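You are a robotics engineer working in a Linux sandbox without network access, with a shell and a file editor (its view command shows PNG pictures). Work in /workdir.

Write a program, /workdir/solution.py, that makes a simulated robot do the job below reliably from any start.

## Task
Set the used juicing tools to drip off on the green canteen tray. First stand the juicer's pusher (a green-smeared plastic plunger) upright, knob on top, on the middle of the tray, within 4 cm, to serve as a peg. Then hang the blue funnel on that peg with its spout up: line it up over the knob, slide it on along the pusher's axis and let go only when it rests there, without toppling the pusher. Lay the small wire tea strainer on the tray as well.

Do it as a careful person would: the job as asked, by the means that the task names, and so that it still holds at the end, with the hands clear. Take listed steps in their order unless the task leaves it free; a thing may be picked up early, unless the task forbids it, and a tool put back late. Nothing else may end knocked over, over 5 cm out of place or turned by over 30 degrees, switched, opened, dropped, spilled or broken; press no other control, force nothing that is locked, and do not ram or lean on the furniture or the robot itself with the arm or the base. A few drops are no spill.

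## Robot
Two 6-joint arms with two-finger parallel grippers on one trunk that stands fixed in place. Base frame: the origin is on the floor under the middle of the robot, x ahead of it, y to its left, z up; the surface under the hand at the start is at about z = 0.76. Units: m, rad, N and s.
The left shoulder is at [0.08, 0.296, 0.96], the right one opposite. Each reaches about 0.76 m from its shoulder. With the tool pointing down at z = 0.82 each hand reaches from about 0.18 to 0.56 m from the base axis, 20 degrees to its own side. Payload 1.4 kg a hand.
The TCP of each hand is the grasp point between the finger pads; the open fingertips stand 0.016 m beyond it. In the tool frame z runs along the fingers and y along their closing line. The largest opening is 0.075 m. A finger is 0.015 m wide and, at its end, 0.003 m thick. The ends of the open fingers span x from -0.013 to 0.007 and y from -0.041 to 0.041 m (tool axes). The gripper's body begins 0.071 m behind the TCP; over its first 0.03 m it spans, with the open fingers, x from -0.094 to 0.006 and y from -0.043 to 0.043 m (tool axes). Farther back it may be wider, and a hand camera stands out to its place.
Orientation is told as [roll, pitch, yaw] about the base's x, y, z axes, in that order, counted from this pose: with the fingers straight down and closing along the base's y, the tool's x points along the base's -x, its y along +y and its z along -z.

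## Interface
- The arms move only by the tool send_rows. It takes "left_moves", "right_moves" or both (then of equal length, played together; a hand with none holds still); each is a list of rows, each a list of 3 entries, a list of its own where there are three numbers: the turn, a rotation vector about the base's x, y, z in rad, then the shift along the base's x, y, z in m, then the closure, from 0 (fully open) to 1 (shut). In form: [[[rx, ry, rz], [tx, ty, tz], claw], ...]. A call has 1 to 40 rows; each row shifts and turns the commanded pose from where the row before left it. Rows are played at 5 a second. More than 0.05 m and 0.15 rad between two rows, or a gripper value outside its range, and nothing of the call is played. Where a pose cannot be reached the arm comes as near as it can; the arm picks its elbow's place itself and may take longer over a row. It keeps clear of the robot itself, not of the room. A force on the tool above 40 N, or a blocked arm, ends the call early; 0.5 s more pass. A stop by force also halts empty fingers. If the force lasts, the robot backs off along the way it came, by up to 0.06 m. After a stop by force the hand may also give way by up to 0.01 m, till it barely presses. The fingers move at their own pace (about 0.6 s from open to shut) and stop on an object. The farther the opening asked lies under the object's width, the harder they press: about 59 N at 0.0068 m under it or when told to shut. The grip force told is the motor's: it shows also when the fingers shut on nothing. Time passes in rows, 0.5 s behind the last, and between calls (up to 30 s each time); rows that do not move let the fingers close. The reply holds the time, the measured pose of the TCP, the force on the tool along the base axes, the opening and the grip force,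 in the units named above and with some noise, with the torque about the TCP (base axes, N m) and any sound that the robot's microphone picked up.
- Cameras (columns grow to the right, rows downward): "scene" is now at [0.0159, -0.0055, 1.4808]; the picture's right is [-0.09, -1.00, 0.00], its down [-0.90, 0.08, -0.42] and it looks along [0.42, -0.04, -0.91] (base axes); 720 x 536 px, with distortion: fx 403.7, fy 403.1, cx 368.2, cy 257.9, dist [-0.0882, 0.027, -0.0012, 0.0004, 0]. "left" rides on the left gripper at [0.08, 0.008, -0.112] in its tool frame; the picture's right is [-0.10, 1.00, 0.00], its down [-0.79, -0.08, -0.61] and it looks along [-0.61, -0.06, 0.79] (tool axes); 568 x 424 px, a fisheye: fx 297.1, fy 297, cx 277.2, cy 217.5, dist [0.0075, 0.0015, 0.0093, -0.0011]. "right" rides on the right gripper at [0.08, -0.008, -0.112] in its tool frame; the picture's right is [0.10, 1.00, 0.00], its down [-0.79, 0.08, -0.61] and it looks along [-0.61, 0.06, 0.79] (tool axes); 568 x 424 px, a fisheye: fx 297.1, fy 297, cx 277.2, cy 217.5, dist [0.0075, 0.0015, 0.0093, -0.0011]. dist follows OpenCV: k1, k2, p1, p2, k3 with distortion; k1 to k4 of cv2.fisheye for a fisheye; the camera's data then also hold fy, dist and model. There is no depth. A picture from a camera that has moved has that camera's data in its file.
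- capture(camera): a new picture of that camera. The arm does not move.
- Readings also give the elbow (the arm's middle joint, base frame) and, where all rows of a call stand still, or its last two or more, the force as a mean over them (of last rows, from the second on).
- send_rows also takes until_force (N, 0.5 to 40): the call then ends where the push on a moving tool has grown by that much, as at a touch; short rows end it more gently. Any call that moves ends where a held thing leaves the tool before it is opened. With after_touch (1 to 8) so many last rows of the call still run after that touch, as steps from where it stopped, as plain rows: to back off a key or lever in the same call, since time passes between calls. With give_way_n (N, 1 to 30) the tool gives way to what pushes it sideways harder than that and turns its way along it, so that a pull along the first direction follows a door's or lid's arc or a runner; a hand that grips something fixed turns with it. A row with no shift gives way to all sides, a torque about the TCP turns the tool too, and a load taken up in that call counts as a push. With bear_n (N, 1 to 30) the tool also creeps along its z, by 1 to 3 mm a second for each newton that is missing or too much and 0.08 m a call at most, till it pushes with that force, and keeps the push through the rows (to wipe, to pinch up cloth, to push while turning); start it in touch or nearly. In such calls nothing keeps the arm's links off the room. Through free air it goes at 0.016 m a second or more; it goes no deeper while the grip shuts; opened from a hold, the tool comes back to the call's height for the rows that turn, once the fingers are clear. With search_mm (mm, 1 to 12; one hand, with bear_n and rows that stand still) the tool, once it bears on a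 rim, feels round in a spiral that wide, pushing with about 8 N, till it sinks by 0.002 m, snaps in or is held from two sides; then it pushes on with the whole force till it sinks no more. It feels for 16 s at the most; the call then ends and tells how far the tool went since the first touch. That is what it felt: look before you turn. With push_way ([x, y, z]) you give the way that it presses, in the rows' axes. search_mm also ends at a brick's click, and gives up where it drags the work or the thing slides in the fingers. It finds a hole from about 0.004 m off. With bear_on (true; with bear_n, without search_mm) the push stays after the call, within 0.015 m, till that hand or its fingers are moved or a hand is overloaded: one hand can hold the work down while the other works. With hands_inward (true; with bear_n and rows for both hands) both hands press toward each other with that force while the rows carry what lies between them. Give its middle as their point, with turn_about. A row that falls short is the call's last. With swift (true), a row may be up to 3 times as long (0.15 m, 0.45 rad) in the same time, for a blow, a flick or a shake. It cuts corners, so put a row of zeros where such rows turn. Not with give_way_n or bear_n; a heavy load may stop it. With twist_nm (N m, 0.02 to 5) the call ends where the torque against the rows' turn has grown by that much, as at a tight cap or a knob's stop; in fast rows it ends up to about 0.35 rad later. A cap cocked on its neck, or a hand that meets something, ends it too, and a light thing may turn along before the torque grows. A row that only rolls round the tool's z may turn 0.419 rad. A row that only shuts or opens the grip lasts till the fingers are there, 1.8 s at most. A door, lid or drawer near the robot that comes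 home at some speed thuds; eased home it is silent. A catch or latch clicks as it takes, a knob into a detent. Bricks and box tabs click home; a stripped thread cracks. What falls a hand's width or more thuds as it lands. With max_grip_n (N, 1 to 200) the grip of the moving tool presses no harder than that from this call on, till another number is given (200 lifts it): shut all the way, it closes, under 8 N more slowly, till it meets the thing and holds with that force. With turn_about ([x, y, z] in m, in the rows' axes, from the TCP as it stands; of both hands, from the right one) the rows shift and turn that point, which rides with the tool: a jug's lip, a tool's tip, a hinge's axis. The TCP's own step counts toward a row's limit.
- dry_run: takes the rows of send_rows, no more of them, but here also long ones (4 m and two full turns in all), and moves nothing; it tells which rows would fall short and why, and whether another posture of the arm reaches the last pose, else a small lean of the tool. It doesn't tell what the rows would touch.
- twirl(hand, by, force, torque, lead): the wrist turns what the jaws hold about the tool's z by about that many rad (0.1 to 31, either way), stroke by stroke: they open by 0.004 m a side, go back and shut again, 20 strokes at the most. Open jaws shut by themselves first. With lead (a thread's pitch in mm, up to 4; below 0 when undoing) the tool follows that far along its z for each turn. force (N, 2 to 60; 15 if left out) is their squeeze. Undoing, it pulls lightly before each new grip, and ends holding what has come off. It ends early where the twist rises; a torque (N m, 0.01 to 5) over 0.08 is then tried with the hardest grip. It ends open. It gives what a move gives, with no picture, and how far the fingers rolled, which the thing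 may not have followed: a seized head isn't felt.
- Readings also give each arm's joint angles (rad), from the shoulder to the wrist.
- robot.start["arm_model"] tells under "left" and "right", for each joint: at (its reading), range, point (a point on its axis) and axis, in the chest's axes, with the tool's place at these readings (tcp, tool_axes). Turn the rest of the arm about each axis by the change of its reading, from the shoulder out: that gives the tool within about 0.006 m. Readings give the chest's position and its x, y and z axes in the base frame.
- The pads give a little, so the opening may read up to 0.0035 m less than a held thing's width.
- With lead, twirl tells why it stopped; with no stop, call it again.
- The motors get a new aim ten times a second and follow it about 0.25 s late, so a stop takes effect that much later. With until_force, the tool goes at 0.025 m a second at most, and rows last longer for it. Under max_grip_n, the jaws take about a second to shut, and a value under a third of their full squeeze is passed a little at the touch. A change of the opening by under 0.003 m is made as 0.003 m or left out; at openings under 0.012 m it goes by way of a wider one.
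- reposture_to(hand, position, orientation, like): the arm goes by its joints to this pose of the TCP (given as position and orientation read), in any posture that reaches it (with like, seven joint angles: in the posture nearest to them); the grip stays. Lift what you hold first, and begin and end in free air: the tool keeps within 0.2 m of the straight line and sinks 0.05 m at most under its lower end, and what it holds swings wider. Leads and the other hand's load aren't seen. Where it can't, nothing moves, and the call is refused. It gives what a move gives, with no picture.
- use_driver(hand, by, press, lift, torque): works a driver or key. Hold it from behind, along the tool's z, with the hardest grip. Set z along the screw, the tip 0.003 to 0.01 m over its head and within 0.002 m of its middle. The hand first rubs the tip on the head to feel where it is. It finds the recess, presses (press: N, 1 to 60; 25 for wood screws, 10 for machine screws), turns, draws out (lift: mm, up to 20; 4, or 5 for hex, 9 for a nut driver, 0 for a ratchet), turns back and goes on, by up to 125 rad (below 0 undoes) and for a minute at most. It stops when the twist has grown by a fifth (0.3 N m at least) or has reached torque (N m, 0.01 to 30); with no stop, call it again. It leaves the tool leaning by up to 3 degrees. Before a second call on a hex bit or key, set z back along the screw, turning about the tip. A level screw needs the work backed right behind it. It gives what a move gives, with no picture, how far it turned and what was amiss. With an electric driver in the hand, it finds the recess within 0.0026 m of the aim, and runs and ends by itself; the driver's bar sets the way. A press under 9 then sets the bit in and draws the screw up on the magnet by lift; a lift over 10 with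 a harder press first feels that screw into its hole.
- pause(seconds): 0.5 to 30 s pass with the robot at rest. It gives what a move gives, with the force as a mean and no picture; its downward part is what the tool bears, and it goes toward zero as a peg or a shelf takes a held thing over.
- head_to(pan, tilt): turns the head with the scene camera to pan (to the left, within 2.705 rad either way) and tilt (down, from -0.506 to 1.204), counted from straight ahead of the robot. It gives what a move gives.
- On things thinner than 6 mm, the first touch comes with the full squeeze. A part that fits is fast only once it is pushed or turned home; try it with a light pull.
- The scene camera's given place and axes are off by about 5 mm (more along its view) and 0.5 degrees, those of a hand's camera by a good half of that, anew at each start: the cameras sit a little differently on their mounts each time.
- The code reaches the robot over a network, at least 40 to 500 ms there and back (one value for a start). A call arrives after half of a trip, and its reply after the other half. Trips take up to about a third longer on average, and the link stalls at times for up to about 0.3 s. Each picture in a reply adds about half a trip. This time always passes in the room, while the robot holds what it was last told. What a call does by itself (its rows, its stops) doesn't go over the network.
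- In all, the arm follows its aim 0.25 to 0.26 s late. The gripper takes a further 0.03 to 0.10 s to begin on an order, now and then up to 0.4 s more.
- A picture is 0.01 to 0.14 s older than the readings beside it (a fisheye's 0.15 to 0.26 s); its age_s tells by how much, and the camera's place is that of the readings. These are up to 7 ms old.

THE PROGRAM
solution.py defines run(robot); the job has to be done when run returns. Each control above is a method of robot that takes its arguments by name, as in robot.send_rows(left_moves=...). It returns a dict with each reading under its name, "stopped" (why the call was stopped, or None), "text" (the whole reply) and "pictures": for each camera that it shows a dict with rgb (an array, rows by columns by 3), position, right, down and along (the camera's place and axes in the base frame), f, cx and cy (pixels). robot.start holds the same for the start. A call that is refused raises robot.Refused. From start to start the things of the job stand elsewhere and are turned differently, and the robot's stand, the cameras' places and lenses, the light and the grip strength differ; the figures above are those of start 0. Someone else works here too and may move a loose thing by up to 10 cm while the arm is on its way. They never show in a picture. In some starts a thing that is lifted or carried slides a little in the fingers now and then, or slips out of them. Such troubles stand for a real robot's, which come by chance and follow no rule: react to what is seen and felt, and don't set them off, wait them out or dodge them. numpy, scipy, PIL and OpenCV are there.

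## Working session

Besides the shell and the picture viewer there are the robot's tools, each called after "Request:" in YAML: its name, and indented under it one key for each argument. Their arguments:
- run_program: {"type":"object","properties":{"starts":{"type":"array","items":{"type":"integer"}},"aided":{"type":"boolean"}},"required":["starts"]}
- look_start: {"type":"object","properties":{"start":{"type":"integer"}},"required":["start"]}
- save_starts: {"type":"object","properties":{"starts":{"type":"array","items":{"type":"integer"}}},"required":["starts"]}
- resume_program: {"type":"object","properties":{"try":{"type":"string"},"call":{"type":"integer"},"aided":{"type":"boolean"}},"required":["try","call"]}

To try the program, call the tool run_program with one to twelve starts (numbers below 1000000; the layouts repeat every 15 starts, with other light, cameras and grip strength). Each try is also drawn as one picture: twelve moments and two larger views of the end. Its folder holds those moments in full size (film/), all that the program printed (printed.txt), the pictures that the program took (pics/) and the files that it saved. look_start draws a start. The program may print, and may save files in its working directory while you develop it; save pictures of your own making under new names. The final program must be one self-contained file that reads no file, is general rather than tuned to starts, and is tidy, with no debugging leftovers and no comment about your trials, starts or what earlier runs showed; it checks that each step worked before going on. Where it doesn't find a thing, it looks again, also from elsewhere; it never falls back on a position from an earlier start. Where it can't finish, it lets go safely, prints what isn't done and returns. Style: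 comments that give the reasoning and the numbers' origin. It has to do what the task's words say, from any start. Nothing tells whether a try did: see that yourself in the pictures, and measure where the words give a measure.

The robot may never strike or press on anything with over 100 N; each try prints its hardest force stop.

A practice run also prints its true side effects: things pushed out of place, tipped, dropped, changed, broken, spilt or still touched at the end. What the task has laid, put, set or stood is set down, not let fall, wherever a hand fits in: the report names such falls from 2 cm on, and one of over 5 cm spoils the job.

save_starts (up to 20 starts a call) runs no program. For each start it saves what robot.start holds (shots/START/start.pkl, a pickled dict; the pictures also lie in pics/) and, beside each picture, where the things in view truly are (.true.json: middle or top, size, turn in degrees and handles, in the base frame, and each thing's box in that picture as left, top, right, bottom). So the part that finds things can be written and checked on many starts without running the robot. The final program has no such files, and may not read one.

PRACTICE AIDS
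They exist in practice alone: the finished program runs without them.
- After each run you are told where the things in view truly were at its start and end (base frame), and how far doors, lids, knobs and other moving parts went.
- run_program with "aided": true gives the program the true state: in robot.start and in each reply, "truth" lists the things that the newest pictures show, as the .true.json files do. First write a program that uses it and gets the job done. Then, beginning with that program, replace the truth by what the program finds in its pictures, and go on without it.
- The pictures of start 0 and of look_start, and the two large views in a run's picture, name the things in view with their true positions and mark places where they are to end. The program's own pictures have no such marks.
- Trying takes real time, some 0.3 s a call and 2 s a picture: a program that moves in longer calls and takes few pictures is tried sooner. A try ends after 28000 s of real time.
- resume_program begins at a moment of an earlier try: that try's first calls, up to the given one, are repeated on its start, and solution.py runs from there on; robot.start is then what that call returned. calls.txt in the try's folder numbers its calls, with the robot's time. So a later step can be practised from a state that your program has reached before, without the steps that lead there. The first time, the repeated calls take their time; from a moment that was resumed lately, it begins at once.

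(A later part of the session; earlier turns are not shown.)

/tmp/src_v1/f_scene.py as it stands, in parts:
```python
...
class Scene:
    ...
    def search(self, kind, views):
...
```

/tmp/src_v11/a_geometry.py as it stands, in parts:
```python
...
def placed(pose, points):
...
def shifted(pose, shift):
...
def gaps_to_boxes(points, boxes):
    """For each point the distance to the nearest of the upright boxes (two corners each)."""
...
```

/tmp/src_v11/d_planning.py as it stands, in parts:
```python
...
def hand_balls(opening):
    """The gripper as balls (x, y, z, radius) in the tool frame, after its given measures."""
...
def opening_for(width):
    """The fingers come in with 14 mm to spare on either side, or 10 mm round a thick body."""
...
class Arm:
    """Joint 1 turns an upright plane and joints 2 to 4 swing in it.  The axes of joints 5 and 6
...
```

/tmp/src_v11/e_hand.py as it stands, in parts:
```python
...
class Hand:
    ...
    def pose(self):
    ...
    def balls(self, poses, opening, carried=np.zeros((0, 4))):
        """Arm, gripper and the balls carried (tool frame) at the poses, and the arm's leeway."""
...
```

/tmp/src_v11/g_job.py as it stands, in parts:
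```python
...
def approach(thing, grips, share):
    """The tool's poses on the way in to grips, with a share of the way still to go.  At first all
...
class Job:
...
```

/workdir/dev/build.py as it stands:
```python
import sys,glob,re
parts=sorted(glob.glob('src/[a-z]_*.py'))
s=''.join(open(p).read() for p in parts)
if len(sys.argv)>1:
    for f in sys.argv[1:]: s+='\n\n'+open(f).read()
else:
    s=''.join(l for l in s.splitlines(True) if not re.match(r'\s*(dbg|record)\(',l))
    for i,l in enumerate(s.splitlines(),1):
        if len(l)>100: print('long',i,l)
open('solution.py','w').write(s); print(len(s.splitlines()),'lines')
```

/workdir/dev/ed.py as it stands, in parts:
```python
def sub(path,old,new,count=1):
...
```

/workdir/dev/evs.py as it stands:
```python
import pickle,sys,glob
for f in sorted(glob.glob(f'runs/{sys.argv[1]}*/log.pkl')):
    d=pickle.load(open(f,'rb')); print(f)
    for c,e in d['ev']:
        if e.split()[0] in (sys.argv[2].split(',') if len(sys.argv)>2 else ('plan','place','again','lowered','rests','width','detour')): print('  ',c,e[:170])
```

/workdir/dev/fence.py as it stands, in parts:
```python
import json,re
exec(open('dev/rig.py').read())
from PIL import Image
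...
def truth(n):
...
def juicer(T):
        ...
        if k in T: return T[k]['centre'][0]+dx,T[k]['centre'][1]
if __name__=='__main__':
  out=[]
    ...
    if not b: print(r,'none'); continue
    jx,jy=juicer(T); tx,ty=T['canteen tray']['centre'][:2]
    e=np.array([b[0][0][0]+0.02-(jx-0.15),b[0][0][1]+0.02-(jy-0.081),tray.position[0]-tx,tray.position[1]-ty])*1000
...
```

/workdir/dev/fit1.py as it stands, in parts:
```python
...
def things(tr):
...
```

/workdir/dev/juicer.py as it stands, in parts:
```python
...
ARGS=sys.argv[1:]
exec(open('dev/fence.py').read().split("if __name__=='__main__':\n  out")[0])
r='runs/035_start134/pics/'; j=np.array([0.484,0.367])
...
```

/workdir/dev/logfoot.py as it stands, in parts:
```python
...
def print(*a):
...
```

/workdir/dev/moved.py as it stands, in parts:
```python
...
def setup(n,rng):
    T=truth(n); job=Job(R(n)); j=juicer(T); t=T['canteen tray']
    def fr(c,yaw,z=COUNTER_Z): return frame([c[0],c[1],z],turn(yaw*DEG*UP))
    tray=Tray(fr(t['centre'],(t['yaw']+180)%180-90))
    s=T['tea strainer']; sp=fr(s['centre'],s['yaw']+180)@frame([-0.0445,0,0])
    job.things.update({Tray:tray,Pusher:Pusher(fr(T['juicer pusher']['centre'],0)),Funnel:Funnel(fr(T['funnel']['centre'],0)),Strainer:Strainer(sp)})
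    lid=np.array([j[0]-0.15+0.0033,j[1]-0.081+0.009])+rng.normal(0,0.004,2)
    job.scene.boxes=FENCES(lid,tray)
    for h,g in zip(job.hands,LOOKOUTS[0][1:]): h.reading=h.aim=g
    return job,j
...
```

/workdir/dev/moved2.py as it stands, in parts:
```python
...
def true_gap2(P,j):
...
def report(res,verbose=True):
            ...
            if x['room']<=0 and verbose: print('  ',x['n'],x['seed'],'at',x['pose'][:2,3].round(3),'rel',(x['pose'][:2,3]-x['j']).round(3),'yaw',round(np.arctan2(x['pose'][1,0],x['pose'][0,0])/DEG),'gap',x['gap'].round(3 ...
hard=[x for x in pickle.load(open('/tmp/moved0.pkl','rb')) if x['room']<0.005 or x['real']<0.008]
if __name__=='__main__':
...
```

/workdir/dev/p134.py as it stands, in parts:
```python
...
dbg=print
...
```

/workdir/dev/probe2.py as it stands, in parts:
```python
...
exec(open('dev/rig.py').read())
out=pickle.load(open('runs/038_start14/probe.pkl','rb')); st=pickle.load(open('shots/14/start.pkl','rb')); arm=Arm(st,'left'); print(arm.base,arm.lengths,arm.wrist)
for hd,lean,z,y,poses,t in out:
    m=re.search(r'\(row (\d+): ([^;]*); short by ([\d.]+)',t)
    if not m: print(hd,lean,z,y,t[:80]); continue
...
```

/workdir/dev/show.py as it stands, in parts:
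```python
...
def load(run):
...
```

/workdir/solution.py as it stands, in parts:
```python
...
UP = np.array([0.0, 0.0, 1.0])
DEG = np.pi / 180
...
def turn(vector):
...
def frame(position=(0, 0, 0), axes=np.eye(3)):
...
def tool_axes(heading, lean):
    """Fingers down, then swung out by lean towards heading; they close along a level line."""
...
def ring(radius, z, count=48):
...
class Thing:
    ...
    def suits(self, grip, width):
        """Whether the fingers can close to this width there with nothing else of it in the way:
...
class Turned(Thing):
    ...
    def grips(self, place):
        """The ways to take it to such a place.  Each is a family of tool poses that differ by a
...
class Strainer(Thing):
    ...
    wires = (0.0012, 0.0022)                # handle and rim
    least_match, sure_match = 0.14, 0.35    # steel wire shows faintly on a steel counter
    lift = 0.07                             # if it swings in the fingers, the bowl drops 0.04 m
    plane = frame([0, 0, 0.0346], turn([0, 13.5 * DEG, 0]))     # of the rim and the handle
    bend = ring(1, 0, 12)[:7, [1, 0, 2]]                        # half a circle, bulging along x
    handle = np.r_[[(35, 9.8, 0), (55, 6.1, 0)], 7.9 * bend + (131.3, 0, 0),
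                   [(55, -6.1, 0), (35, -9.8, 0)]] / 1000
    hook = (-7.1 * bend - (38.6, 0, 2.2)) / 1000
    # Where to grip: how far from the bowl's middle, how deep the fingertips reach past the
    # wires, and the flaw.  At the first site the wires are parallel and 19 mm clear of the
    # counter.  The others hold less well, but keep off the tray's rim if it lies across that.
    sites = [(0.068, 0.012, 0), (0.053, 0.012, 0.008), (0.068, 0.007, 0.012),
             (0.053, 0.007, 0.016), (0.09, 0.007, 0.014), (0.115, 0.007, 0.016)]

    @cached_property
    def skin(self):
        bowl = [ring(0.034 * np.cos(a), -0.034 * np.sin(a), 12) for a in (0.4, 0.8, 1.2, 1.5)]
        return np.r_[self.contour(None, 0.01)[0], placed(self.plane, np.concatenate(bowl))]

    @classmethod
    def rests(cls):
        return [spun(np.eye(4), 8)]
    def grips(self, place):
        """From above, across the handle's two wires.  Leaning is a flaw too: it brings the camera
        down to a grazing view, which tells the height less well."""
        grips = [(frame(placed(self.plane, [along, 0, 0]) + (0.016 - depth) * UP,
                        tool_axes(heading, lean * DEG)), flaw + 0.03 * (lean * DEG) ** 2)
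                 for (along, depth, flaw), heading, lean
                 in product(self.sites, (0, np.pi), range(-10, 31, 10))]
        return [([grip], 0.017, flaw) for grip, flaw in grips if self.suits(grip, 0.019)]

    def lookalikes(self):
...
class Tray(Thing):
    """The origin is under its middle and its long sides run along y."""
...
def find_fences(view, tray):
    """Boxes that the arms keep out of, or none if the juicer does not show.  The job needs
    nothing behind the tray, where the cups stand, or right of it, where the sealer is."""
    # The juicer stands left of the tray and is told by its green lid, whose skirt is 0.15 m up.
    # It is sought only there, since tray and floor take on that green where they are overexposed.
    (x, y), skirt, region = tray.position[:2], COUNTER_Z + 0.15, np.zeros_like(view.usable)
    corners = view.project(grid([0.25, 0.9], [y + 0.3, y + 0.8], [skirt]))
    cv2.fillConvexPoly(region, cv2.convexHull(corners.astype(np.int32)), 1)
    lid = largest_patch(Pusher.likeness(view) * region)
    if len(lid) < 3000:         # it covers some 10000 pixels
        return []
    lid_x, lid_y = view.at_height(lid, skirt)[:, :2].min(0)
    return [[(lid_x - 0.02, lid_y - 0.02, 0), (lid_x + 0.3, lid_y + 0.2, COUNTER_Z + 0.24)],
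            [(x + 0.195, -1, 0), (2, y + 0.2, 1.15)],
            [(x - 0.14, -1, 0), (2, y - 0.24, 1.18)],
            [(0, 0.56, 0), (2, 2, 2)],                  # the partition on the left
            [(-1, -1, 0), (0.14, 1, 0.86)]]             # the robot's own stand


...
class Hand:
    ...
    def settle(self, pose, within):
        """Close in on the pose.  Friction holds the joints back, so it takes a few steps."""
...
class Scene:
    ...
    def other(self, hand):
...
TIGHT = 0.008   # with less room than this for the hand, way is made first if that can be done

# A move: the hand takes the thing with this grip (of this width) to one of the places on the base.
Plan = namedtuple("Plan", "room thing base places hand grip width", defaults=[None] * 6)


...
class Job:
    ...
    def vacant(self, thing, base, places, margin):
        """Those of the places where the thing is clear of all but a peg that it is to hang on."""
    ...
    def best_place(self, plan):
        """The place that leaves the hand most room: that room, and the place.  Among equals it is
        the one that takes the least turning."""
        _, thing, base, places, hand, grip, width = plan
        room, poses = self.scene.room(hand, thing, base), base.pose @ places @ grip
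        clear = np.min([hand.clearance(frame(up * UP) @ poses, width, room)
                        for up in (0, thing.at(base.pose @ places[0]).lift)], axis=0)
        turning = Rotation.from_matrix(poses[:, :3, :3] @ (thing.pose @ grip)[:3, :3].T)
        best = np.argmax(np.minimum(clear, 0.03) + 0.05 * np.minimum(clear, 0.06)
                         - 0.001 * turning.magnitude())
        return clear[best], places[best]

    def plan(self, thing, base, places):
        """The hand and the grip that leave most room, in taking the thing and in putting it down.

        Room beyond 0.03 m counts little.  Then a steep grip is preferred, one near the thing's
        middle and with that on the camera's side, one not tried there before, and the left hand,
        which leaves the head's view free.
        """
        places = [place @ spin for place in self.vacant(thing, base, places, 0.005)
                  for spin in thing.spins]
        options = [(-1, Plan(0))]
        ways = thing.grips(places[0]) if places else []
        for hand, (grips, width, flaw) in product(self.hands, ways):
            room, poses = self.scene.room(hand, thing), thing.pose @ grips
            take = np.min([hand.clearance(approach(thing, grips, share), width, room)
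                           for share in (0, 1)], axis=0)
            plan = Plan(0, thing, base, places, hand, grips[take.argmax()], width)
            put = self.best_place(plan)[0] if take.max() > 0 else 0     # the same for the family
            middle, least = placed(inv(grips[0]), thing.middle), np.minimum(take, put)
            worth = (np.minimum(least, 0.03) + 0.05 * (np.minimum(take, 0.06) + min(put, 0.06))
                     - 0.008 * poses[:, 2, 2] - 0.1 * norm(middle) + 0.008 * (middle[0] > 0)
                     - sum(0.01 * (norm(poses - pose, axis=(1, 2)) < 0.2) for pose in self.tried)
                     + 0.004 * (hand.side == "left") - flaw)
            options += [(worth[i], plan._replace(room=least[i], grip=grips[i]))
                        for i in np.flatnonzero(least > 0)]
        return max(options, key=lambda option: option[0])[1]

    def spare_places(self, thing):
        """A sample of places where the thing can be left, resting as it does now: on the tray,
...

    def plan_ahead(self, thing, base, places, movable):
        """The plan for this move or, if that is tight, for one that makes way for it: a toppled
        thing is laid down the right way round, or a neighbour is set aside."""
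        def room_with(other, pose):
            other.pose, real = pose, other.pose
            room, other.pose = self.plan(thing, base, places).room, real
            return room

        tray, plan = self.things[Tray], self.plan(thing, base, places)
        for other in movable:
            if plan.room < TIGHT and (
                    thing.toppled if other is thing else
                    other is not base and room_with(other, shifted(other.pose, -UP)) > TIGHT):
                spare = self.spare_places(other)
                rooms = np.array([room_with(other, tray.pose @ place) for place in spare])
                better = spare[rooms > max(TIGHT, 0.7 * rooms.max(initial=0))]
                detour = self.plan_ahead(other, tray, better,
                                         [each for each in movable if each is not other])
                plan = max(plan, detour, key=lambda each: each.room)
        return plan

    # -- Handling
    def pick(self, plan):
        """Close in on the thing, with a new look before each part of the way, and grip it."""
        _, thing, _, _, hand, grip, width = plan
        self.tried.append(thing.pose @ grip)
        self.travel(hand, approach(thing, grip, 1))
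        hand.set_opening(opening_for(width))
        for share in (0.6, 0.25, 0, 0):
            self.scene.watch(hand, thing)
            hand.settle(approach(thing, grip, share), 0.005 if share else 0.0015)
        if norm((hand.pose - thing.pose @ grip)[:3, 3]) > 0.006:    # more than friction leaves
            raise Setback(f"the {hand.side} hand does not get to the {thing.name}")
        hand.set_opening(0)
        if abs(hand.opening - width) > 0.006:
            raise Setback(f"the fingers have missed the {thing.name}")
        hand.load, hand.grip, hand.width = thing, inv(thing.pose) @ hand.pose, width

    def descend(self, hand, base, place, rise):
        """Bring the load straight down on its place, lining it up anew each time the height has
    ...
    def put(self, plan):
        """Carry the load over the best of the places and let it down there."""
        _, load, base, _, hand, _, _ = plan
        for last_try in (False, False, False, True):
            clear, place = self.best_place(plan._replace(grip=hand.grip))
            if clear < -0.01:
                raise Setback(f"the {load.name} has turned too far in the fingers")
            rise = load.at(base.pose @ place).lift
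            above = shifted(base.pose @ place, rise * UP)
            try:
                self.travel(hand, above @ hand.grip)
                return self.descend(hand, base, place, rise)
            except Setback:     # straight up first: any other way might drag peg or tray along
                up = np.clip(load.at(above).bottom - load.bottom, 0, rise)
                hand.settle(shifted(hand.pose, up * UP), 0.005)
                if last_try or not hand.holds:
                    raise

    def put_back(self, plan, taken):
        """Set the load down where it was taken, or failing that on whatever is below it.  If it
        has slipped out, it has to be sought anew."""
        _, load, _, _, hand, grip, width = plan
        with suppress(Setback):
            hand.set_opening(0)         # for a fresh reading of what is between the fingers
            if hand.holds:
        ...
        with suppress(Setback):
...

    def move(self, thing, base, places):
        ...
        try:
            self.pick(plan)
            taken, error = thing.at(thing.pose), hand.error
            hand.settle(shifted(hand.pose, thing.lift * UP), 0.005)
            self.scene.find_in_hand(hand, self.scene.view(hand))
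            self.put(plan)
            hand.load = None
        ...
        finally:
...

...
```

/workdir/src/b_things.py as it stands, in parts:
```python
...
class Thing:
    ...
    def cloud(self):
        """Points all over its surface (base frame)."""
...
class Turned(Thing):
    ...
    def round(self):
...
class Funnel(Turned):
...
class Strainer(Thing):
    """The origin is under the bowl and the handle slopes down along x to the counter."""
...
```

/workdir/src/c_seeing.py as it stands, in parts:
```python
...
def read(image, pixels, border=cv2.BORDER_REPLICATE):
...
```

```bash
cd /workdir; cat > dev/probe3.py <<'E'
import re
exec(open('dev/rig.py').read())
out=pickle.load(open('runs/038_start14/probe.pkl','rb')); st=pickle.load(open('shots/14/start.pkl','rb')); arm=Arm(st,'left')
L=[]
for hd,lean,z,y,poses,t in out:
    m=re.search(r'\(row (\d+): ([^;]*); short by ([\d.]+)',t)
    if not m or 'body' not in m[2]: continue
    i=int(m[1])-1; P=shifted(poses[i],[float(m[3]),0,0])
    B=hand_balls(0.0375); C=placed(P,B[:,:3]); L.append((hd,lean,z,y,P[0,3],C,B[:,3]))
sel=[l for l in L if l[3]!=0.3 or abs(l[0])>=45]
for X in (0.14,0.15,0.16,0.165,0.17):
  for Z in (0.85,0.86,0.87,0.88,0.89):
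    g=np.array([(gaps_to_boxes(l[5],np.array([[(-1,-1,0),(X,1,Z)]]))-l[6]).min() for l in sel])
    print(X,Z,np.percentile(g,[0,10,50,90,100]).round(4))
for l in L:
    g=gaps_to_boxes(l[5],np.array([[(-1,-1,0),(0.16,1,0.87)]]))-l[6]
    print(l[:4],round(l[4],3),g.min().round(3),g.argmin(),l[5][g.argmin()].round(3))
exec(open('dev/fence.py').read().split("exec(open('dev/rig.py').read())")[1].split("if __name__")[0].replace("import json",""))
import json
for n in range(15):
    T=truth(n); print(n,np.round(T['tea strainer']['centre'],3),T['tea strainer']['yaw'],np.round(T['canteen tray']['centre'],3),np.round(juicer(T),3))
E
python3 dev/probe3.py
```

```text
0.14 0.85 [-0.0194  0.0155  0.0391  0.0447  0.0656]
0.14 0.86 [-0.026   0.0146  0.0356  0.0417  0.0556]
0.14 0.87 [-0.026   0.0093  0.0345  0.0388  0.0456]
0.14 0.88 [-0.026   0.0008  0.0325  0.037   0.0406]
0.14 0.89 [-0.026  -0.0081  0.0273  0.037   0.0406]
0.15 0.85 [-0.0194  0.0078  0.03    0.0349  0.0611]
0.15 0.86 [-0.026   0.0052  0.0265  0.032   0.0556]
0.15 0.87 [-0.026   0.0035  0.0246  0.0296  0.0456]
0.15 0.88 [-0.026  -0.001   0.0229  0.027   0.0356]
0.15 0.89 [-0.026  -0.011   0.0213  0.027   0.0306]
0.16 0.85 [-0.0194  0.0015  0.0211  0.0249  0.0518]
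0.16 0.86 [-0.026  -0.0027  0.019   0.0226  0.0479]
0.16 0.87 [-0.026  -0.0045  0.0148  0.02    0.0433]
0.16 0.88 [-0.026  -0.0067  0.0136  0.017   0.0356]
0.16 0.89 [-0.026  -0.011   0.0113  0.017   0.0256]
0.165 0.85 [-0.0194 -0.0033  0.0164  0.0199  0.0473]
0.165 0.86 [-0.026  -0.0048  0.0141  0.018   0.0437]
0.165 0.87 [-0.026  -0.0056  0.01    0.0151  0.0387]
0.165 0.88 [-0.026  -0.007   0.0092  0.0124  0.0355]
0.165 0.89 [-0.026  -0.011   0.0063  0.012   0.0256]
0.17 0.85 [-0.0194 -0.008   0.012   0.0149  0.0428]
0.17 0.86 [-0.026  -0.0093  0.0091  0.0134  0.0389]
0.17 0.87 [-0.026  -0.0093  0.0067  0.0106  0.0342]
0.17 0.88 [-0.026  -0.0093  0.0042  0.0078  0.0306]
0.17 0.89 [-0.026  -0.011   0.0013  0.007   0.0256]
(0, 0, 0.785, 0.18) 0.171 0.002 10 [0.167 0.201 0.776]
(0, 0, 0.785, 0.3) 0.199 0.009 0 [0.111 0.3   0.905]
(0, 0, 0.785, 0.42) 0.172 0.003 10 [0.168 0.441 0.776]
(0, 0, 0.87, 0.18) 0.17 0.001 10 [0.166 0.201 0.861]
(0, 0, 0.87, 0.3) 0.223 0.054 10 [0.219 0.321 0.861]
(0, 0, 0.87, 0.42) 0.17 0.001 10 [0.166 0.441 0.861]
(0, 25, 0.785, 0.18) 0.309 -0.007 0 [0.179 0.18  0.857]
(0, 25, 0.785, 0.3) 0.309 -0.007 0 [0.179 0.3   0.857]
(0, 25, 0.785, 0.42) 0.309 -0.007 0 [0.179 0.42  0.857]
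(0, 25, 0.87, 0.18) 0.165 -0.003 11 [0.161 0.202 0.874]
(0, 25, 0.87, 0.3) 0.27 0.046 0 [0.14  0.3   0.942]
(0, 25, 0.87, 0.42) 0.165 -0.003 11 [0.161 0.442 0.874]
(45, 0, 0.785, 0.18) 0.21 0.009 0 [0.148 0.118 0.905]
(45, 0, 0.785, 0.3) 0.21 0.009 0 [0.148 0.238 0.905]
(45, 0, 0.785, 0.42) 0.184 -0.007 15 [0.17  0.445 0.833]
(45, 0, 0.87, 0.18) 0.198 0.015 11 [0.181 0.194 0.875]
(45, 0, 0.87, 0.3) 0.198 0.015 11 [0.181 0.314 0.875]
(45, 0, 0.87, 0.42) 0.17 -0.005 9 [0.161 0.44  0.867]
(45, 25, 0.785, 0.18) 0.279 0.001 0 [0.187 0.088 0.857]
(45, 25, 0.785, 0.3) 0.279 0.001 0 [0.187 0.208 0.857]
(45, 25, 0.785, 0.42) 0.279 0.001 0 [0.187 0.328 0.857]
(45, 25, 0.87, 0.18) 0.194 0.009 11 [0.176 0.193 0.874]
(45, 25, 0.87, 0.3) 0.194 0.009 11 [0.176 0.313 0.874]
(45, 25, 0.87, 0.42) 0.232 0.043 13 [0.209 0.431 0.89 ]
(-45, 0, 0.785, 0.18) 0.212 0.009 0 [0.15  0.242 0.905]
(-45, 0, 0.785, 0.3) 0.212 0.009 0 [0.15  0.362 0.905]
(-45, 0, 0.785, 0.42) 0.212 0.009 0 [0.15  0.482 0.905]
(-45, 0, 0.87, 0.18) 0.197 0.014 23 [0.18  0.166 0.875]
(-45, 0, 0.87, 0.3) 0.198 0.015 23 [0.181 0.286 0.875]
(-45, 0, 0.87, 0.42) 0.198 0.015 23 [0.181 0.406 0.875]
(-45, 25, 0.785, 0.18) 0.265 -0.013 0 [0.173 0.272 0.857]
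(-45, 25, 0.785, 0.3) 0.266 -0.012 0 [0.174 0.392 0.857]
(-45, 25, 0.785, 0.42) 0.23 -0.026 0 [0.138 0.512 0.857]
(-45, 25, 0.87, 0.18) 0.223 0.035 25 [0.2   0.169 0.89 ]
(-45, 25, 0.87, 0.3) 0.194 0.009 23 [0.176 0.287 0.874]
(-45, 25, 0.87, 0.42) 0.193 0.008 23 [0.175 0.407 0.874]
(90, 0, 0.785, 0.18) 0.228 0.018 5 [0.203 0.25  0.877]
(90, 0, 0.785, 0.3) 0.228 0.018 5 [0.203 0.37  0.877]
(90, 0, 0.785, 0.42) 0.228 0.018 5 [0.203 0.49  0.877]
(90, 0, 0.87, 0.18) 0.205 0.017 11 [0.183 0.178 0.875]
(90, 0, 0.87, 0.3) 0.205 0.017 11 [0.183 0.298 0.875]
(90, 0, 0.87, 0.42) 0.205 0.017 11 [0.183 0.418 0.875]
(90, 25, 0.785, 0.3) 0.228 0.017 7 [0.203 0.277 0.876]
(90, 25, 0.785, 0.42) 0.228 0.017 7 [0.203 0.397 0.876]
(90, 25, 0.87, 0.3) 0.205 0.017 11 [0.183 0.296 0.874]
(90, 25, 0.87, 0.42) 0.205 0.017 11 [0.183 0.416 0.874]
(-90, 0, 0.785, 0.18) 0.228 0.018 17 [0.203 0.11  0.877]
(-90, 0, 0.785, 0.3) 0.228 0.018 17 [0.203 0.23  0.877]
(-90, 0, 0.785, 0.42) 0.228 0.018 17 [0.203 0.35  0.877]
(-90, 0, 0.87, 0.18) 0.205 0.017 23 [0.183 0.182 0.875]
(-90, 0, 0.87, 0.3) 0.205 0.017 23 [0.183 0.302 0.875]
(-90, 0, 0.87, 0.42) 0.205 0.017 23 [0.183 0.422 0.875]
(-90, 25, 0.785, 0.18) 0.228 0.017 19 [0.203 0.203 0.876]
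(-90, 25, 0.785, 0.3) 0.228 0.017 19 [0.203 0.323 0.876]
(-90, 25, 0.87, 0.18) 0.205 0.017 23 [0.183 0.184 0.874]
(-90, 25, 0.87, 0.3) 0.205 0.017 23 [0.183 0.304 0.874]
(110, 0, 0.785, 0.3) 0.254 0.021 5 [0.207 0.357 0.877]
(110, 0, 0.785, 0.42) 0.235 0.002 5 [0.188 0.477 0.877]
(110, 0, 0.87, 0.3) 0.204 0.013 12 [0.178 0.308 0.879]
(110, 0, 0.87, 0.42) 0.204 0.013 12 [0.178 0.428 0.879]
(110, 25, 0.785, 0.42) 0.231 0.022 5 [0.199 0.435 0.898]
(110, 25, 0.87, 0.42) 0.205 0.017 9 [0.183 0.421 0.871]
(-110, 0, 0.785, 0.18) 0.254 0.021 17 [0.207 0.123 0.877]
(-110, 0, 0.785, 0.3) 0.254 0.021 17 [0.207 0.243 0.877]
(-110, 0, 0.87, 0.18) 0.205 0.014 24 [0.179 0.172 0.879]
(-110, 0, 0.87, 0.3) 0.205 0.014 24 [0.179 0.292 0.879]
(-110, 25, 0.785, 0.18) 0.235 0.025 17 [0.203 0.165 0.898]
(-110, 25, 0.87, 0.18) 0.205 0.017 21 [0.183 0.179 0.871]
0 [0.243 0.203 0.784] 95.0 [ 0.39  -0.14   0.771] [0.484 0.367]
1 [0.299 0.314 0.784] -84.0 [ 0.44  -0.09   0.771] [0.534 0.417]
2 [0.338 0.186 0.784] 98.0 [ 0.49  -0.14   0.771] [0.584 0.367]
3 [0.33  0.194 0.784] -94.0 [ 0.49  -0.14   0.771] [0.584 0.367]
4 [0.275 0.307 0.784] 92.0 [ 0.44  -0.14   0.771] [0.534 0.367]
5 [0.3   0.26  0.784] -90.0 [ 0.44  -0.09   0.771] [0.534 0.417]
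6 [0.329 0.365 0.784] -93.0 [ 0.49  -0.09   0.771] [0.584 0.417]
7 [0.25  0.16  0.784] -90.0 [ 0.39  -0.19   0.771] [0.484 0.317]
8 [0.25  0.16  0.784] -90.0 [ 0.39  -0.19   0.771] [0.484 0.317]
9 [0.26  0.167 0.784] 90.0 [ 0.39  -0.19   0.771] [0.484 0.317]
10 [0.289 0.249 0.784] -91.0 [ 0.414 -0.087  0.771] [0.534 0.417]
11 [0.3   0.21  0.784] -90.0 [ 0.44  -0.14   0.771] [0.534 0.367]
12 [0.351 0.199 0.784] -87.0 [ 0.49  -0.19   0.771] [0.584 0.317]
13 [0.3   0.21  0.784] -90.0 [ 0.44  -0.14   0.771] [0.534 0.367]
14 [0.229 0.336 0.784] 93.0 [ 0.39  -0.14   0.771] [0.484 0.367]
```

```bash
cd /workdir; cat dev/ed.py; python3 - <<'E'
exec(open('/workdir/dev/ed.py').read())
sub('c','''[(-1, -1, 0), (0.14, 1, 0.86)]]                 # the robot's own stand''','''[(-1, -1, 0), (0.165, 1, 0.87)]]                # the robot's stand, as dry_run tells it''')
sub('b','''    # Where to grip: how far from the bowl's middle, how deep the fingertips reach past the
    # wires, and the flaw.  At the first site the wires are parallel and 19 mm clear of the
    # counter.  The others hold less well, but keep off the tray's rim if it lies across that.
    sites = [(0.068, 0.012, 0), (0.053, 0.012, 0.008), (0.068, 0.007, 0.012),
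             (0.053, 0.007, 0.016), (0.09, 0.007, 0.014), (0.115, 0.007, 0.016)]
''','''    # Where to grip: how far from the bowl's middle, how deep the fingertips reach past the wires,
    # how far the hand is tipped sideways, and the flaw.  At the first site the wires are parallel
    # and 19 mm clear of the counter.  The others hold less well, but keep off the tray's rim if
    # it lies across that, or off a wall if it lies along one.
    sites = [(0.068, 0.012, 0, 0), (0.053, 0.012, 0, 0.008), (0.068, 0.007, 0, 0.012),
             (0.053, 0.007, 0, 0.016), (0.09, 0.007, 0, 0.014), (0.115, 0.007, 0, 0.016),
             (0.06, 0.01, 12, 0.014), (0.06, 0.01, -12, 0.014)]
''')
sub('b','''        grips = [(frame(placed(self.plane, [along, 0, 0]) + (0.016 - depth) * UP,
                        tool_axes(heading, lean * DEG)), flaw + 0.03 * (lean * DEG) ** 2)
                 for (along, depth, flaw), heading, lean
                 in product(self.sites, (0, np.pi), range(-10, 31, 10))]
        return [([grip], 0.017, flaw) for grip, flaw in grips if self.suits(grip, 0.019)]
''','''        grips = [(frame(placed(self.plane, [along, 0, 0]), turn([tipped * DEG, 0, 0]))
                  @ frame((0.016 - depth) * UP, tool_axes(heading, lean * DEG)),
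                  flaw + 0.03 * (lean * DEG) ** 2)
                 for (along, depth, tipped, flaw), heading, lean
                 in product(self.sites, (0, np.pi), range(-10, 31, 10))]
        return [([grip], 0.017, flaw) for grip, flaw in grips if self.suits(grip, 0.019)]

    def pinches(self):
        """Grips on either side of the rim, with one finger in the bowl, where the wall reads
        2 mm.  They are too weak to carry it by, but will do to draw it over the counter."""
        return [([frame(placed(self.plane, [0, side, 0]) + 0.004 * UP,
                        tool_axes(heading, lean * DEG))], 0.002, 0)
                for side, heading, lean in product((0.033, -0.033), (0, np.pi), (-10, 0, 10, 20))]
''')
sub('g','''# A move: the hand takes the thing with this grip (of this width) to one of the places on the base.
Plan = namedtuple("Plan", "room thing base places hand grip width", defaults=[None] * 6)
''','''# A move: with this grip (of this width) the hand carries or slides the thing to one of the places
# on the base.
Plan = namedtuple("Plan", "room thing base places hand grip width sliding", defaults=[None] * 7)
''')
sub('g','''        _, thing, base, places, hand, grip, width = plan
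''','''        _, thing, base, places, hand, grip, width, _ = plan
''')
sub('g','''    def plan(self, thing, base, places):''','''    def plan(self, thing, base, places, sliding=False):''')
sub('g','''        options = [(-1, Plan(0))]
        ways = thing.grips(places[0]) if places else []
''','''        if not places:
            return Plan(0)
        options, ways = [(-1, Plan(0))], thing.pinches() if sliding else thing.grips(places[0])
''')
sub('g','''hand, grips[take.argmax()], width)
''','''hand, grips[take.argmax()], width, sliding)
''')
sub('g','''    def plan_ahead(self, thing, base, places, movable):
        """The plan for this move or, if that is tight, for one that makes way for it: a toppled
        thing is laid down the right way round, or a neighbour is set aside."""
''','''    def nearby_places(self, thing):
        """Places a short slide away, short of the counter's edge, which runs at least 0.03 m in
        front of the tray."""
        tray = self.things[Tray]
        places = [inv(tray.pose) @ shifted(thing.pose, way)
                  for way in np.r_[ring(0.04, 0, 8)[1:], ring(0.07, 0, 12)[1:]]]
        return np.array([place for place in self.vacant(thing, tray, places, 0.005)
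                         if placed(place, thing.skin)[:, 0].min() > -Tray.half[0] - 0.03])

    def plan_ahead(self, thing, base, places, movable):
        """The plan for this move or, if that is tight, for one that makes way for it: a toppled
        thing is laid down the right way round, a neighbour is set aside, or the strainer is drawn
        away from what it lies along."""
''')
sub('g','''        tray, plan = self.things[Tray], self.plan(thing, base, places)
''','''        def most_helpful(other, spare):
            rooms = np.array([room_with(other, tray.pose @ place) for place in spare])
            dbg('detour', other.name, rooms.round(3))
            return spare[rooms > max(TIGHT, 0.7 * rooms.max(initial=0))]

        tray, plan = self.things[Tray], self.plan(thing, base, places)
''')
sub('g','''                spare = self.spare_places(other)
                rooms = np.array([room_with(other, tray.pose @ place) for place in spare])
                better = spare[rooms > max(TIGHT, 0.7 * rooms.max(initial=0))]
                dbg('detour', other.name, rooms.round(3))
                detour = self.plan_ahead(other, tray, better,
                                         [each for each in movable if each is not other])
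                plan = max(plan, detour, key=lambda each: each.room)
''','''                detour = self.plan_ahead(other, tray, most_helpful(other, self.spare_places(other)),
                                         [each for each in movable if each is not other])
                plan = max(plan, detour, key=lambda each: each.room)
        if plan.room < TIGHT and type(thing) is Strainer:
            detour = self.plan(thing, tray, most_helpful(thing, self.nearby_places(thing)), True)
            plan = max(plan, detour, key=lambda each: each.room)
''')
sub('g','''        _, thing, _, _, hand, grip, width = plan
''','''        _, thing, _, _, hand, grip, width, _ = plan
''')
sub('g','''        hand.load, hand.grip, hand.width = thing, inv(thing.pose) @ hand.pose, width

''','''
    def slide(self, plan):
        """Draw the thing to the best of the places, 3 mm high so as not to press it down."""
        goal = plan.base.pose @ self.best_place(plan)[1]
        plan.hand.settle(shifted(goal @ plan.grip, 0.003 * UP), 0.003)
        plan.thing.pose = goal

''')
sub('g','''        _, load, base, _, hand, _, _ = plan
''','''        load, base, hand = plan.thing, plan.base, plan.hand
''')
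sub('g','''        _, load, _, _, hand, grip, width = plan
''','''        _, load, _, _, hand, grip, width, _ = plan
''')
sub('g','''            self.pick(plan)
            taken, error''','''            self.pick(plan)
            if plan.sliding:
                return self.slide(plan)
            hand.load, hand.grip, hand.width = thing, inv(thing.pose) @ hand.pose, plan.width
            taken, error''')
E
python3 dev/build.py; cp /tmp/solution_035.py solution.py
sed -i '/^s=th\[Strainer\]/,$d' dev/p134.py; sed -i 's/^job.lay_strainer(); .*/t0=time.time(); job.lay_strainer(); p=got[0]; print(p.room,p.grip,p.sliding,time.time()-t0); print((p.base.pose@job.best_place(p)[1])[:3,3])/' dev/p134.py; python3 dev/p134.py | tail -12
```

```text
def sub(path,old,new,count=1):
    import glob
    path=glob.glob(f'/workdir/src/{path}_*.py')[0]
    s=open(path).read(); assert s.count(old)>=1,(path,old); open(path,'w').write(s.replace(old,new,count))
1598 lines
 [ 0.303  0.324  0.76   0.424  0.408  0.832]
 [ 0.444  0.309  0.76   0.704  1.366  1.   ]
 [-0.576  0.609  0.76   2.424  2.366  2.76 ]
 [ 0.595 -1.     0.     2.     0.06   1.15 ]
 [ 0.26  -1.     0.     2.    -0.38   1.18 ]
 [-1.    -1.     0.     0.165  1.     0.87 ]]
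detour strainer [0.005 0.009 0.023 0.015 0.017]
0.017887577298256654 [[ 0.98480775 -0.         -0.17364818  0.        ]
 [-0.         -1.          0.         -0.033     ]
 [-0.17364818  0.         -0.98480775  0.0386    ]
 [ 0.          0.          0.          1.        ]] True 9.468967914581299
[0.26873489 0.50782739 0.76000009]
```

```bash
cd /workdir; nproc; cat > dev/moved3.py <<'E'
import sys; sys.argv=sys.argv[:1]
exec(open('dev/moved2.py').read().split("if __name__=='__main__':\n  for M")[0])
def redo3(x):
    rng=np.random.default_rng([x['n'],x['seed']]); job,j=setup(x['n'],rng); th=job.things; tray=th[Tray]; kind=KIND[x['kind']]
    if kind is not Pusher: th[Pusher].pose=tray.pose@frame(Tray.floor*UP)
    if kind is Strainer: th[Funnel].pose=th[Pusher].pose@frame(Funnel.seat*UP)
    t=th[kind]; got=[]
    if x.get('pose') is not None: t.pose=x['pose']
    job.move=lambda thing,base,places: got.append(job.plan_ahead(thing,base,places,[o for o in th.values() if type(o) is not Tray]))
    t0=time.time(); {Pusher:job.stand_pusher,Funnel:job.hang_funnel,Strainer:job.lay_strainer}[kind](); dt=time.time()-t0
    p=got[0]; real=None
    if p.room>0:
        B=p.hand.balls([approach(p.thing,p.grip,s) for s in (0,0.25,0.6,1)],opening_for(p.width))[0].reshape(-1,4); real=(true_gap2(B[:,:3],j)-B[:,3]).min()
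    return dict(x,j=j,pose=t.pose,room=p.room,real=real,grip=p.grip,detour=p.thing is not None and p.thing is not t,gap=true_gap2(t.cloud(),j).min(),sliding=p.sliding,dt=dt,side=p.hand and p.hand.side)
if __name__=='__main__':
    with Pool(os.cpu_count()) as pool:
        res=pool.map(redo3,[dict(n=n,seed=0,kind=k) for k in ('pusher','funnel','strainer') for n in range(15)],1)
        for x in res: print(x['kind'],x['n'],x['side'],round(x['room'],3),x['grip'][:3,3].round(3),x['grip'][:3,2].round(2),x['detour'],x['sliding'],round(x['dt'],1),flush=True)
E
timeout 570 python3 dev/moved3.py
```

```text
2
pusher 0 left 0.049 [0.   0.   0.14] [ 0.72  0.26 -0.64] False False 0.5
pusher 1 left 0.036 [0.   0.   0.14] [ 0.85 -0.15 -0.5 ] False False 0.3
pusher 2 left 0.044 [0.   0.   0.14] [ 0.81  0.47 -0.34] False False 0.3
pusher 3 left 0.035 [0.   0.   0.14] [ 0.91  0.33 -0.26] False False 0.3
pusher 4 left 0.053 [0.   0.   0.14] [ 0.81  0.3  -0.5 ] False False 0.4
pusher 5 left 0.038 [0.   0.   0.14] [ 0.81 -0.14 -0.57] False False 0.3
pusher 6 left 0.031 [0.   0.   0.14] [ 0.91 -0.33 -0.26] False False 0.3
pusher 7 left 0.048 [0.   0.   0.14] [ 0.66  0.56 -0.5 ] False False 0.4
pusher 8 left 0.051 [0.   0.   0.14] [ 0.85  0.15 -0.5 ] False False 0.4
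pusher 9 left 0.041 [0.   0.   0.14] [ 0.81  0.3  -0.5 ] False False 0.6
pusher 10 left 0.042 [0.   0.   0.14] [ 0.85  0.15 -0.5 ] False False 0.4
pusher 11 left 0.036 [0.   0.   0.14] [ 0.85  0.15 -0.5 ] False False 0.4
pusher 12 left 0.031 [0.   0.   0.14] [ 0.78  0.45 -0.42] False False 0.5
pusher 13 left 0.031 [0.   0.   0.14] [ 0.85  0.15 -0.5 ] False False 0.5
pusher 14 left 0.043 [0.   0.   0.14] [ 0.81  0.14 -0.57] False False 0.5
funnel 0 left 0.038 [0.    0.    0.093] [ 0.71  0.41 -0.57] False False 0.6
funnel 1 left 0.03 [0.    0.    0.093] [ 0.72  0.26 -0.64] False False 0.6
funnel 2 right 0.034 [0.    0.    0.093] [ 0.75  0.43 -0.5 ] False False 0.6
funnel 3 right 0.035 [0.    0.    0.093] [ 0.53  0.63 -0.57] False False 0.6
funnel 4 left 0.036 [0.    0.    0.093] [ 0.81  0.3  -0.5 ] False False 0.6
funnel 5 left 0.03 [0.    0.    0.093] [ 0.49  0.59 -0.64] False False 0.5
funnel 6 left 0.036 [0.    0.    0.093] [ 0.85  0.15 -0.5 ] False False 0.4
funnel 7 right 0.055 [0.    0.    0.093] [ 0.32  0.56 -0.77] False False 0.5
funnel 8 right 0.051 [0.    0.    0.093] [ 0.12  0.7  -0.71] False False 0.4
funnel 9 right 0.058 [0.    0.    0.093] [ 0.41  0.49 -0.77] False False 0.5
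funnel 10 left 0.039 [0.    0.    0.093] [ 0.49  0.59 -0.64] False False 0.4
funnel 11 left 0.032 [0.    0.    0.093] [ 0.66  0.56 -0.5 ] False False 0.4
funnel 12 right 0.051 [0.    0.    0.093] [ 0.49  0.59 -0.64] False False 0.5
funnel 13 left 0.03 [0.    0.    0.093] [ 0.66  0.56 -0.5 ] False False 0.4
funnel 14 left 0.038 [0.    0.    0.093] [ 0.77  0.28 -0.57] False False 0.4
strainer 0 left 0.026 [0.066 0.    0.023] [ 0.  0. -1.] False False 3.4
strainer 1 left 0.027 [0.058 0.001 0.026] [ 0.17 -0.2  -0.96] False False 3.9
strainer 2 left 0.025 [0.058 0.001 0.026] [ 0.17 -0.2  -0.96] False False 3.5
strainer 3 left 0.012 [0.066 0.    0.023] [ 0.34  0.   -0.94] False False 4.1
strainer 4 left 0.018 [0.066 0.    0.023] [ 0.17  0.   -0.98] False False 3.9
strainer 5 left 0.023 [0.066 0.    0.023] [ 0.  0. -1.] False False 3.8
strainer 6 left 0.027 [0.058 0.001 0.026] [ 0.   -0.21 -0.98] False False 3.3
strainer 7 right 0.022 [0.066 0.    0.023] [ 0.34  0.   -0.94] False False 3.6
strainer 8 right 0.022 [0.066 0.    0.023] [ 0.34  0.   -0.94] False False 3.6
strainer 9 left 0.019 [0.066 0.    0.023] [ 0.17  0.   -0.98] False False 3.5
strainer 10 left 0.026 [0.066 0.    0.023] [ 0.  0. -1.] False False 3.9
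strainer 11 left 0.018 [0.066 0.    0.023] [ 0.17  0.   -0.98] False False 3.7
strainer 12 left 0.022 [0.066 0.    0.023] [-0.5   0.   -0.87] False False 3.3
strainer 13 left 0.018 [0.066 0.    0.023] [ 0.17  0.   -0.98] False False 3.7
strainer 14 left 0.015 [0.066 0.    0.023] [ 0.  0. -1.] False False 3.3
```

```bash
cd /workdir; cat > dev/tiponly.py <<'E'
Strainer.sites=Strainer.sites[-2:]
_open=Job.open_steps
def _os(s):
    d=_open(s); return {k:v for k,v in d.items() if k==s.lay_strainer}
Job.open_steps=_os
E
python3 dev/build.py dev/logfoot.py dev/tiponly.py
cat > dev/moved4.py <<'E'
exec(open('dev/moved3.py').read().split("if __name__=='__main__':\n    with")[0].replace("if __name__=='__main__':\\n  for M","if __name__=='__main__':\\n  for M"))
if __name__=='__main__':
    allm=[x for x in pickle.load(open('/tmp/moved0.pkl','rb')) if x['kind']=='strainer']
    todo=[x for x in allm if x['room']<0.012 or x['pose'][0,3]<0.25]
    print(len(allm),len(todo),flush=True)
    with Pool(2) as pool: res=pool.map(redo3,todo,1)
    pickle.dump(res,open('/tmp/moved4.pkl','wb')); report(res); print('slides',sum(bool(x['sliding']) for x in res),'max dt',max(x['dt'] for x in res))
E
(nice python3 dev/moved4.py > /tmp/moved4.txt 2>&1 &)
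```

```text
1665 lines
```

Request:
run_program:
  starts: [1,14,6]

```text
start 1: the program ran to its end; ended at 185 s after 90 calls; force stops 0; side effects: none; picture: runs/039_start1/film.png
truly, at the start (base frame, m): juicer pusher middle [0.694, 0.216, 0.833], turned 151.0 degrees; serving tray top [0.44, -0.09, 0.764], turned -90.0 degrees; funnel middle [0.413, 0.222, 0.822], turned -90.0 degrees; tea strainer middle [0.299, 0.314, 0.784], turned -84.0 degrees; pulp lump middle [0.408, 0.401, 0.795], turned 160.0 degrees; pulp lump middle [0.409, 0.4, 0.779], turned -39.0 degrees; pulp lump middle [0.405, 0.421, 0.792], turned 99.0 degrees; canteen tray middle [0.44, -0.09, 0.771], turned -90.0 degrees; pulp box middle [0.406, 0.417, 0.805], turned -90.0 degrees; right juicer latch middle [0.489, 0.333, 0.89], turned to 0.0 degrees (shut 0.0, open 28.0); pulp lump middle [0.408, 0.429, 0.78], turned -89.0 degrees; pulp lump middle [0.437, 0.433, 0.782], turned 10.0 degrees; juicer lid middle [0.512, 0.417, 0.947], turned -90.0 degrees; sealer drawer middle [0.366, -0.462, 0.822], slid to 0.0 (shut 0.0, open 0.125); cup sealer middle [0.402, -0.457, 0.97], turned -90.0 degrees; juicer middle [0.534, 0.417, 0.835], turned -90.0 degrees
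truly, at the end (base frame, m): juicer pusher middle [0.694, 0.216, 0.833], turned 151.0 degrees; serving tray top [0.44, -0.09, 0.764], turned -90.0 degrees; funnel middle [0.413, 0.222, 0.822], turned -90.0 degrees; tea strainer middle [0.41, 0.032, 0.788], turned -149.0 degrees; film roll middle [0.406, -0.462, 1.152], turned to -0.0 degrees (shut 0.0, open 360.0); sealer plate middle [0.391, -0.462, 0.944], slid to -0.0 (shut 0.0, open 0.026); cup sealer middle [0.402, -0.457, 0.97], turned -90.0 degrees; juicer lid middle [0.512, 0.417, 0.947], turned -90.0 degrees; right juicer latch middle [0.489, 0.333, 0.89], turned to 0.0 degrees (shut 0.0, open 28.0); pulp lump middle [0.408, 0.401, 0.795], turned 160.0 degrees; sealer power switch middle [0.336, -0.547, 1.006], turned to -10.0 degrees (shut -10.0, open 10.0); pulp lump middle [0.405, 0.421, 0.792], turned 99.0 degrees; pulp box middle [0.406, 0.417, 0.805], turned -90.0 degrees; pulp lump middle [0.409, 0.4, 0.779], turned -39.0 degrees; left juicer latch middle [0.489, 0.501, 0.89], turned to 0.0 degrees (shut 0.0, open 28.0); pulp lump middle [0.408, 0.429, 0.78], turned -89.0 degrees
truly, parts that move: right juicer latch turns from 0 (shut) to 28 (open) degrees: 0 at the start, 0 to 0 on the way, 0 at the end; sealer drawer slides from 0 (shut) to 125 (open) mm: 0 at the start, 0 to 0 on the way, 0 at the end; film roll turns from 0 (shut) to 360 (open) degrees: -0 at the start, -0 to -0 on the way, -0 at the end; left juicer latch turns from 0 (shut) to 28 (open) degrees: 0 at the start, 0 to 0 on the way, 0 at the end; sealer power switch turns from -10 (shut) to 10 (open) degrees: -10 at the start, -10 to -10 on the way, -10 at the end; sealer plate slides from 0 (shut) to 26 (open) mm: -0 at the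 start, -0 to -0 on the way, -0 at the end; tool drawer slides from 0 (shut) to 340 (open) mm: 0 at the start, 0 to 0 on the way, 0 at the end
[27] Could not lay the strainer on the tray yet: the left arm was stopped: stopped in row 6 (left hand): the held thing left the tool; the commanded pose is now the measured one
[90] Done: all three tools are on the tray.

start 14: the program ran to its end; ended at 117 s after 78 calls; force stops 0; side effects: none; picture: runs/039_start14/film.png
truly, at the start (base frame, m): juicer pusher middle [0.648, 0.19, 0.833], turned 89.0 degrees; serving tray top [0.39, -0.14, 0.764], turned -90.0 degrees; funnel middle [0.407, 0.171, 0.822], turned 19.0 degrees; tea strainer middle [0.229, 0.336, 0.784], turned 93.0 degrees; canteen tray middle [0.39, -0.14, 0.771], turned -90.0 degrees; pulp lump middle [0.355, 0.371, 0.792], turned 99.0 degrees; pulp box middle [0.356, 0.367, 0.805], turned -90.0 degrees; cup sealer middle [0.352, -0.507, 0.97], turned -90.0 degrees; left juicer latch middle [0.439, 0.451, 0.89], turned to 0.0 degrees (shut 0.0, open 28.0); pulp lump middle [0.358, 0.351, 0.795], turned 160.0 degrees; sealer drawer middle [0.316, -0.512, 0.822], slid to 0.0 (shut 0.0, open 0.125); yellow power lead middle [0.395, 0.63, 1.003]; plastic cup middle [0.491, 0.504, 0.823], turned 110.0 degrees; juicer lid middle [0.462, 0.367, 0.947], turned -90.0 degrees; juicer middle [0.484, 0.367, 0.835], turned -90.0 degrees; juicer strainer middle [0.49, 0.361, 0.889], turned -90.0 degrees
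truly, at the end (base frame, m): juicer pusher middle [0.648, 0.19, 0.833], turned 89.0 degrees; serving tray top [0.39, -0.14, 0.764], turned -90.0 degrees; funnel middle [0.407, 0.171, 0.822], turned 19.0 degrees; tea strainer middle [0.365, -0.02, 0.788], turned 15.0 degrees; juicer lid middle [0.462, 0.367, 0.947], turned -90.0 degrees; right juicer latch middle [0.439, 0.283, 0.89], turned to 0.0 degrees (shut 0.0, open 28.0); left juicer latch middle [0.439, 0.451, 0.89], turned to 0.0 degrees (shut 0.0, open 28.0); pulp lump middle [0.358, 0.351, 0.795], turned 160.0 degrees; pulp box middle [0.356, 0.367, 0.805], turned -90.0 degrees; pulp lump middle [0.355, 0.371, 0.792], turned 99.0 degrees; juicer strainer middle [0.49, 0.361, 0.889], turned -90.0 degrees; film roll middle [0.356, -0.512, 1.152], turned to -0.0 degrees (shut 0.0, open 360.0); pulp lump middle [0.358, 0.379, 0.78], turned -89.0 degrees; cup sealer middle [0.352, -0.507, 0.97], turned -90.0 degrees; sealer plate middle [0.341, -0.512, 0.944], slid to -0.0 (shut 0.0, open 0.026); yellow power lead middle [0.395, 0.63, 1.003]
truly, parts that move: left juicer latch turns from 0 (shut) to 28 (open) degrees: 0 at the start, 0 to 0 on the way, 0 at the end; sealer drawer slides from 0 (shut) to 125 (open) mm: 0 at the start, 0 to 0 on the way, 0 at the end; right juicer latch turns from 0 (shut) to 28 (open) degrees: 0 at the start, 0 to 0 on the way, 0 at the end; film roll turns from 0 (shut) to 360 (open) degrees: -0 at the start, -0 to -0 on the way, -0 at the end; sealer plate slides from 0 (shut) to 26 (open) mm: -0 at the start, -0 to -0 on the way, -0 at the end; tool drawer slides from 0 (shut) to 340 (open) mm: 0 at the start, 0 to 0 on the way, 0 at the end
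[78] Done: all three tools are on the tray.

start 6: the program ran to its end; ended at 106 s after 71 calls; force stops 0; side effects: none; picture: runs/039_start6/film.png
truly, at the start (base frame, m): juicer pusher middle [0.736, 0.2, 0.833], turned 17.0 degrees; serving tray top [0.49, -0.09, 0.764], turned -90.0 degrees; funnel middle [0.508, 0.229, 0.822], turned -32.0 degrees; tea strainer middle [0.329, 0.365, 0.784], turned -93.0 degrees; canteen tray middle [0.49, -0.09, 0.771], turned -90.0 degrees; pulp lump middle [0.455, 0.421, 0.792], turned 99.0 degrees; pulp box middle [0.456, 0.417, 0.805], turned -90.0 degrees; pulp lump middle [0.458, 0.429, 0.78], turned -89.0 degrees; right juicer latch middle [0.539, 0.333, 0.89], turned to 0.0 degrees (shut 0.0, open 28.0); sealer drawer middle [0.416, -0.462, 0.822], slid to 0.0 (shut 0.0, open 0.125); sealer plate middle [0.441, -0.462, 0.944], slid to -0.0 (shut 0.0, open 0.026); cup sealer middle [0.452, -0.457, 0.97], turned -90.0 degrees; juicer lid middle [0.562, 0.417, 0.947], turned -90.0 degrees; juicer middle [0.584, 0.417, 0.835], turned -90.0 degrees; juicer strainer middle [0.59, 0.411, 0.889], turned -90.0 degrees; tool drawer middle [0.488, 0.25, 0.647], slid to 0.0 (shut 0.0, open 0.34)
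truly, at the end (base frame, m): juicer pusher middle [0.736, 0.2, 0.833], turned 17.0 degrees; serving tray top [0.49, -0.09, 0.764], turned -90.0 degrees; funnel middle [0.508, 0.229, 0.822], turned -32.0 degrees; tea strainer middle [0.455, 0.036, 0.788], turned -151.0 degrees; film roll middle [0.456, -0.462, 1.152], turned to -0.0 degrees (shut 0.0, open 360.0); sealer plate middle [0.441, -0.462, 0.944], slid to -0.0 (shut 0.0, open 0.026); cup sealer middle [0.452, -0.457, 0.97], turned -90.0 degrees; right juicer latch middle [0.539, 0.333, 0.89], turned to 0.0 degrees (shut 0.0, open 28.0); sealer power switch middle [0.386, -0.547, 1.006], turned to -10.0 degrees (shut -10.0, open 10.0); juicer lid middle [0.562, 0.417, 0.947], turned -90.0 degrees; pulp lump middle [0.458, 0.401, 0.795], turned 160.0 degrees; pulp lump middle [0.455, 0.421, 0.792], turned 99.0 degrees; pulp box middle [0.456, 0.417, 0.805], turned -90.0 degrees; pulp lump middle [0.459, 0.4, 0.779], turned -39.0 degrees; pulp lump middle [0.458, 0.429, 0.78], turned -89.0 degrees; pulp lump middle [0.488, 0.399, 0.789], turned -108.0 degrees
truly, parts that move: right juicer latch turns from 0 (shut) to 28 (open) degrees: 0 at the start, 0 to 0 on the way, 0 at the end; sealer drawer slides from 0 (shut) to 125 (open) mm: 0 at the start, 0 to 0 on the way, 0 at the end; sealer plate slides from 0 (shut) to 26 (open) mm: -0 at the start, -0 to -0 on the way, -0 at the end; tool drawer slides from 0 (shut) to 340 (open) mm: 0 at the start, 0 to 0 on the way, 0 at the end; film roll turns from 0 (shut) to 360 (open) degrees: -0 at the start, -0 to -0 on the way, -0 at the end; sealer power switch turns from -10 (shut) to 10 (open) degrees: -10 at the start, -10 to -10 on the way, -10 at the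 end; left juicer latch turns from 0 (shut) to 28 (open) degrees: 0 at the start, 0 to 0 on the way, 0 at the end
[71] Done: all three tools are on the tray.
```

```bash
cd /workdir; for s in 1 14 6; do echo == $s; python3 dev/evs.py runs/039_start$s | grep -v evidence | cut -c1-170; done; cat /tmp/moved4.txt
```

```text
== 1
== 14
== 6
300 155
```

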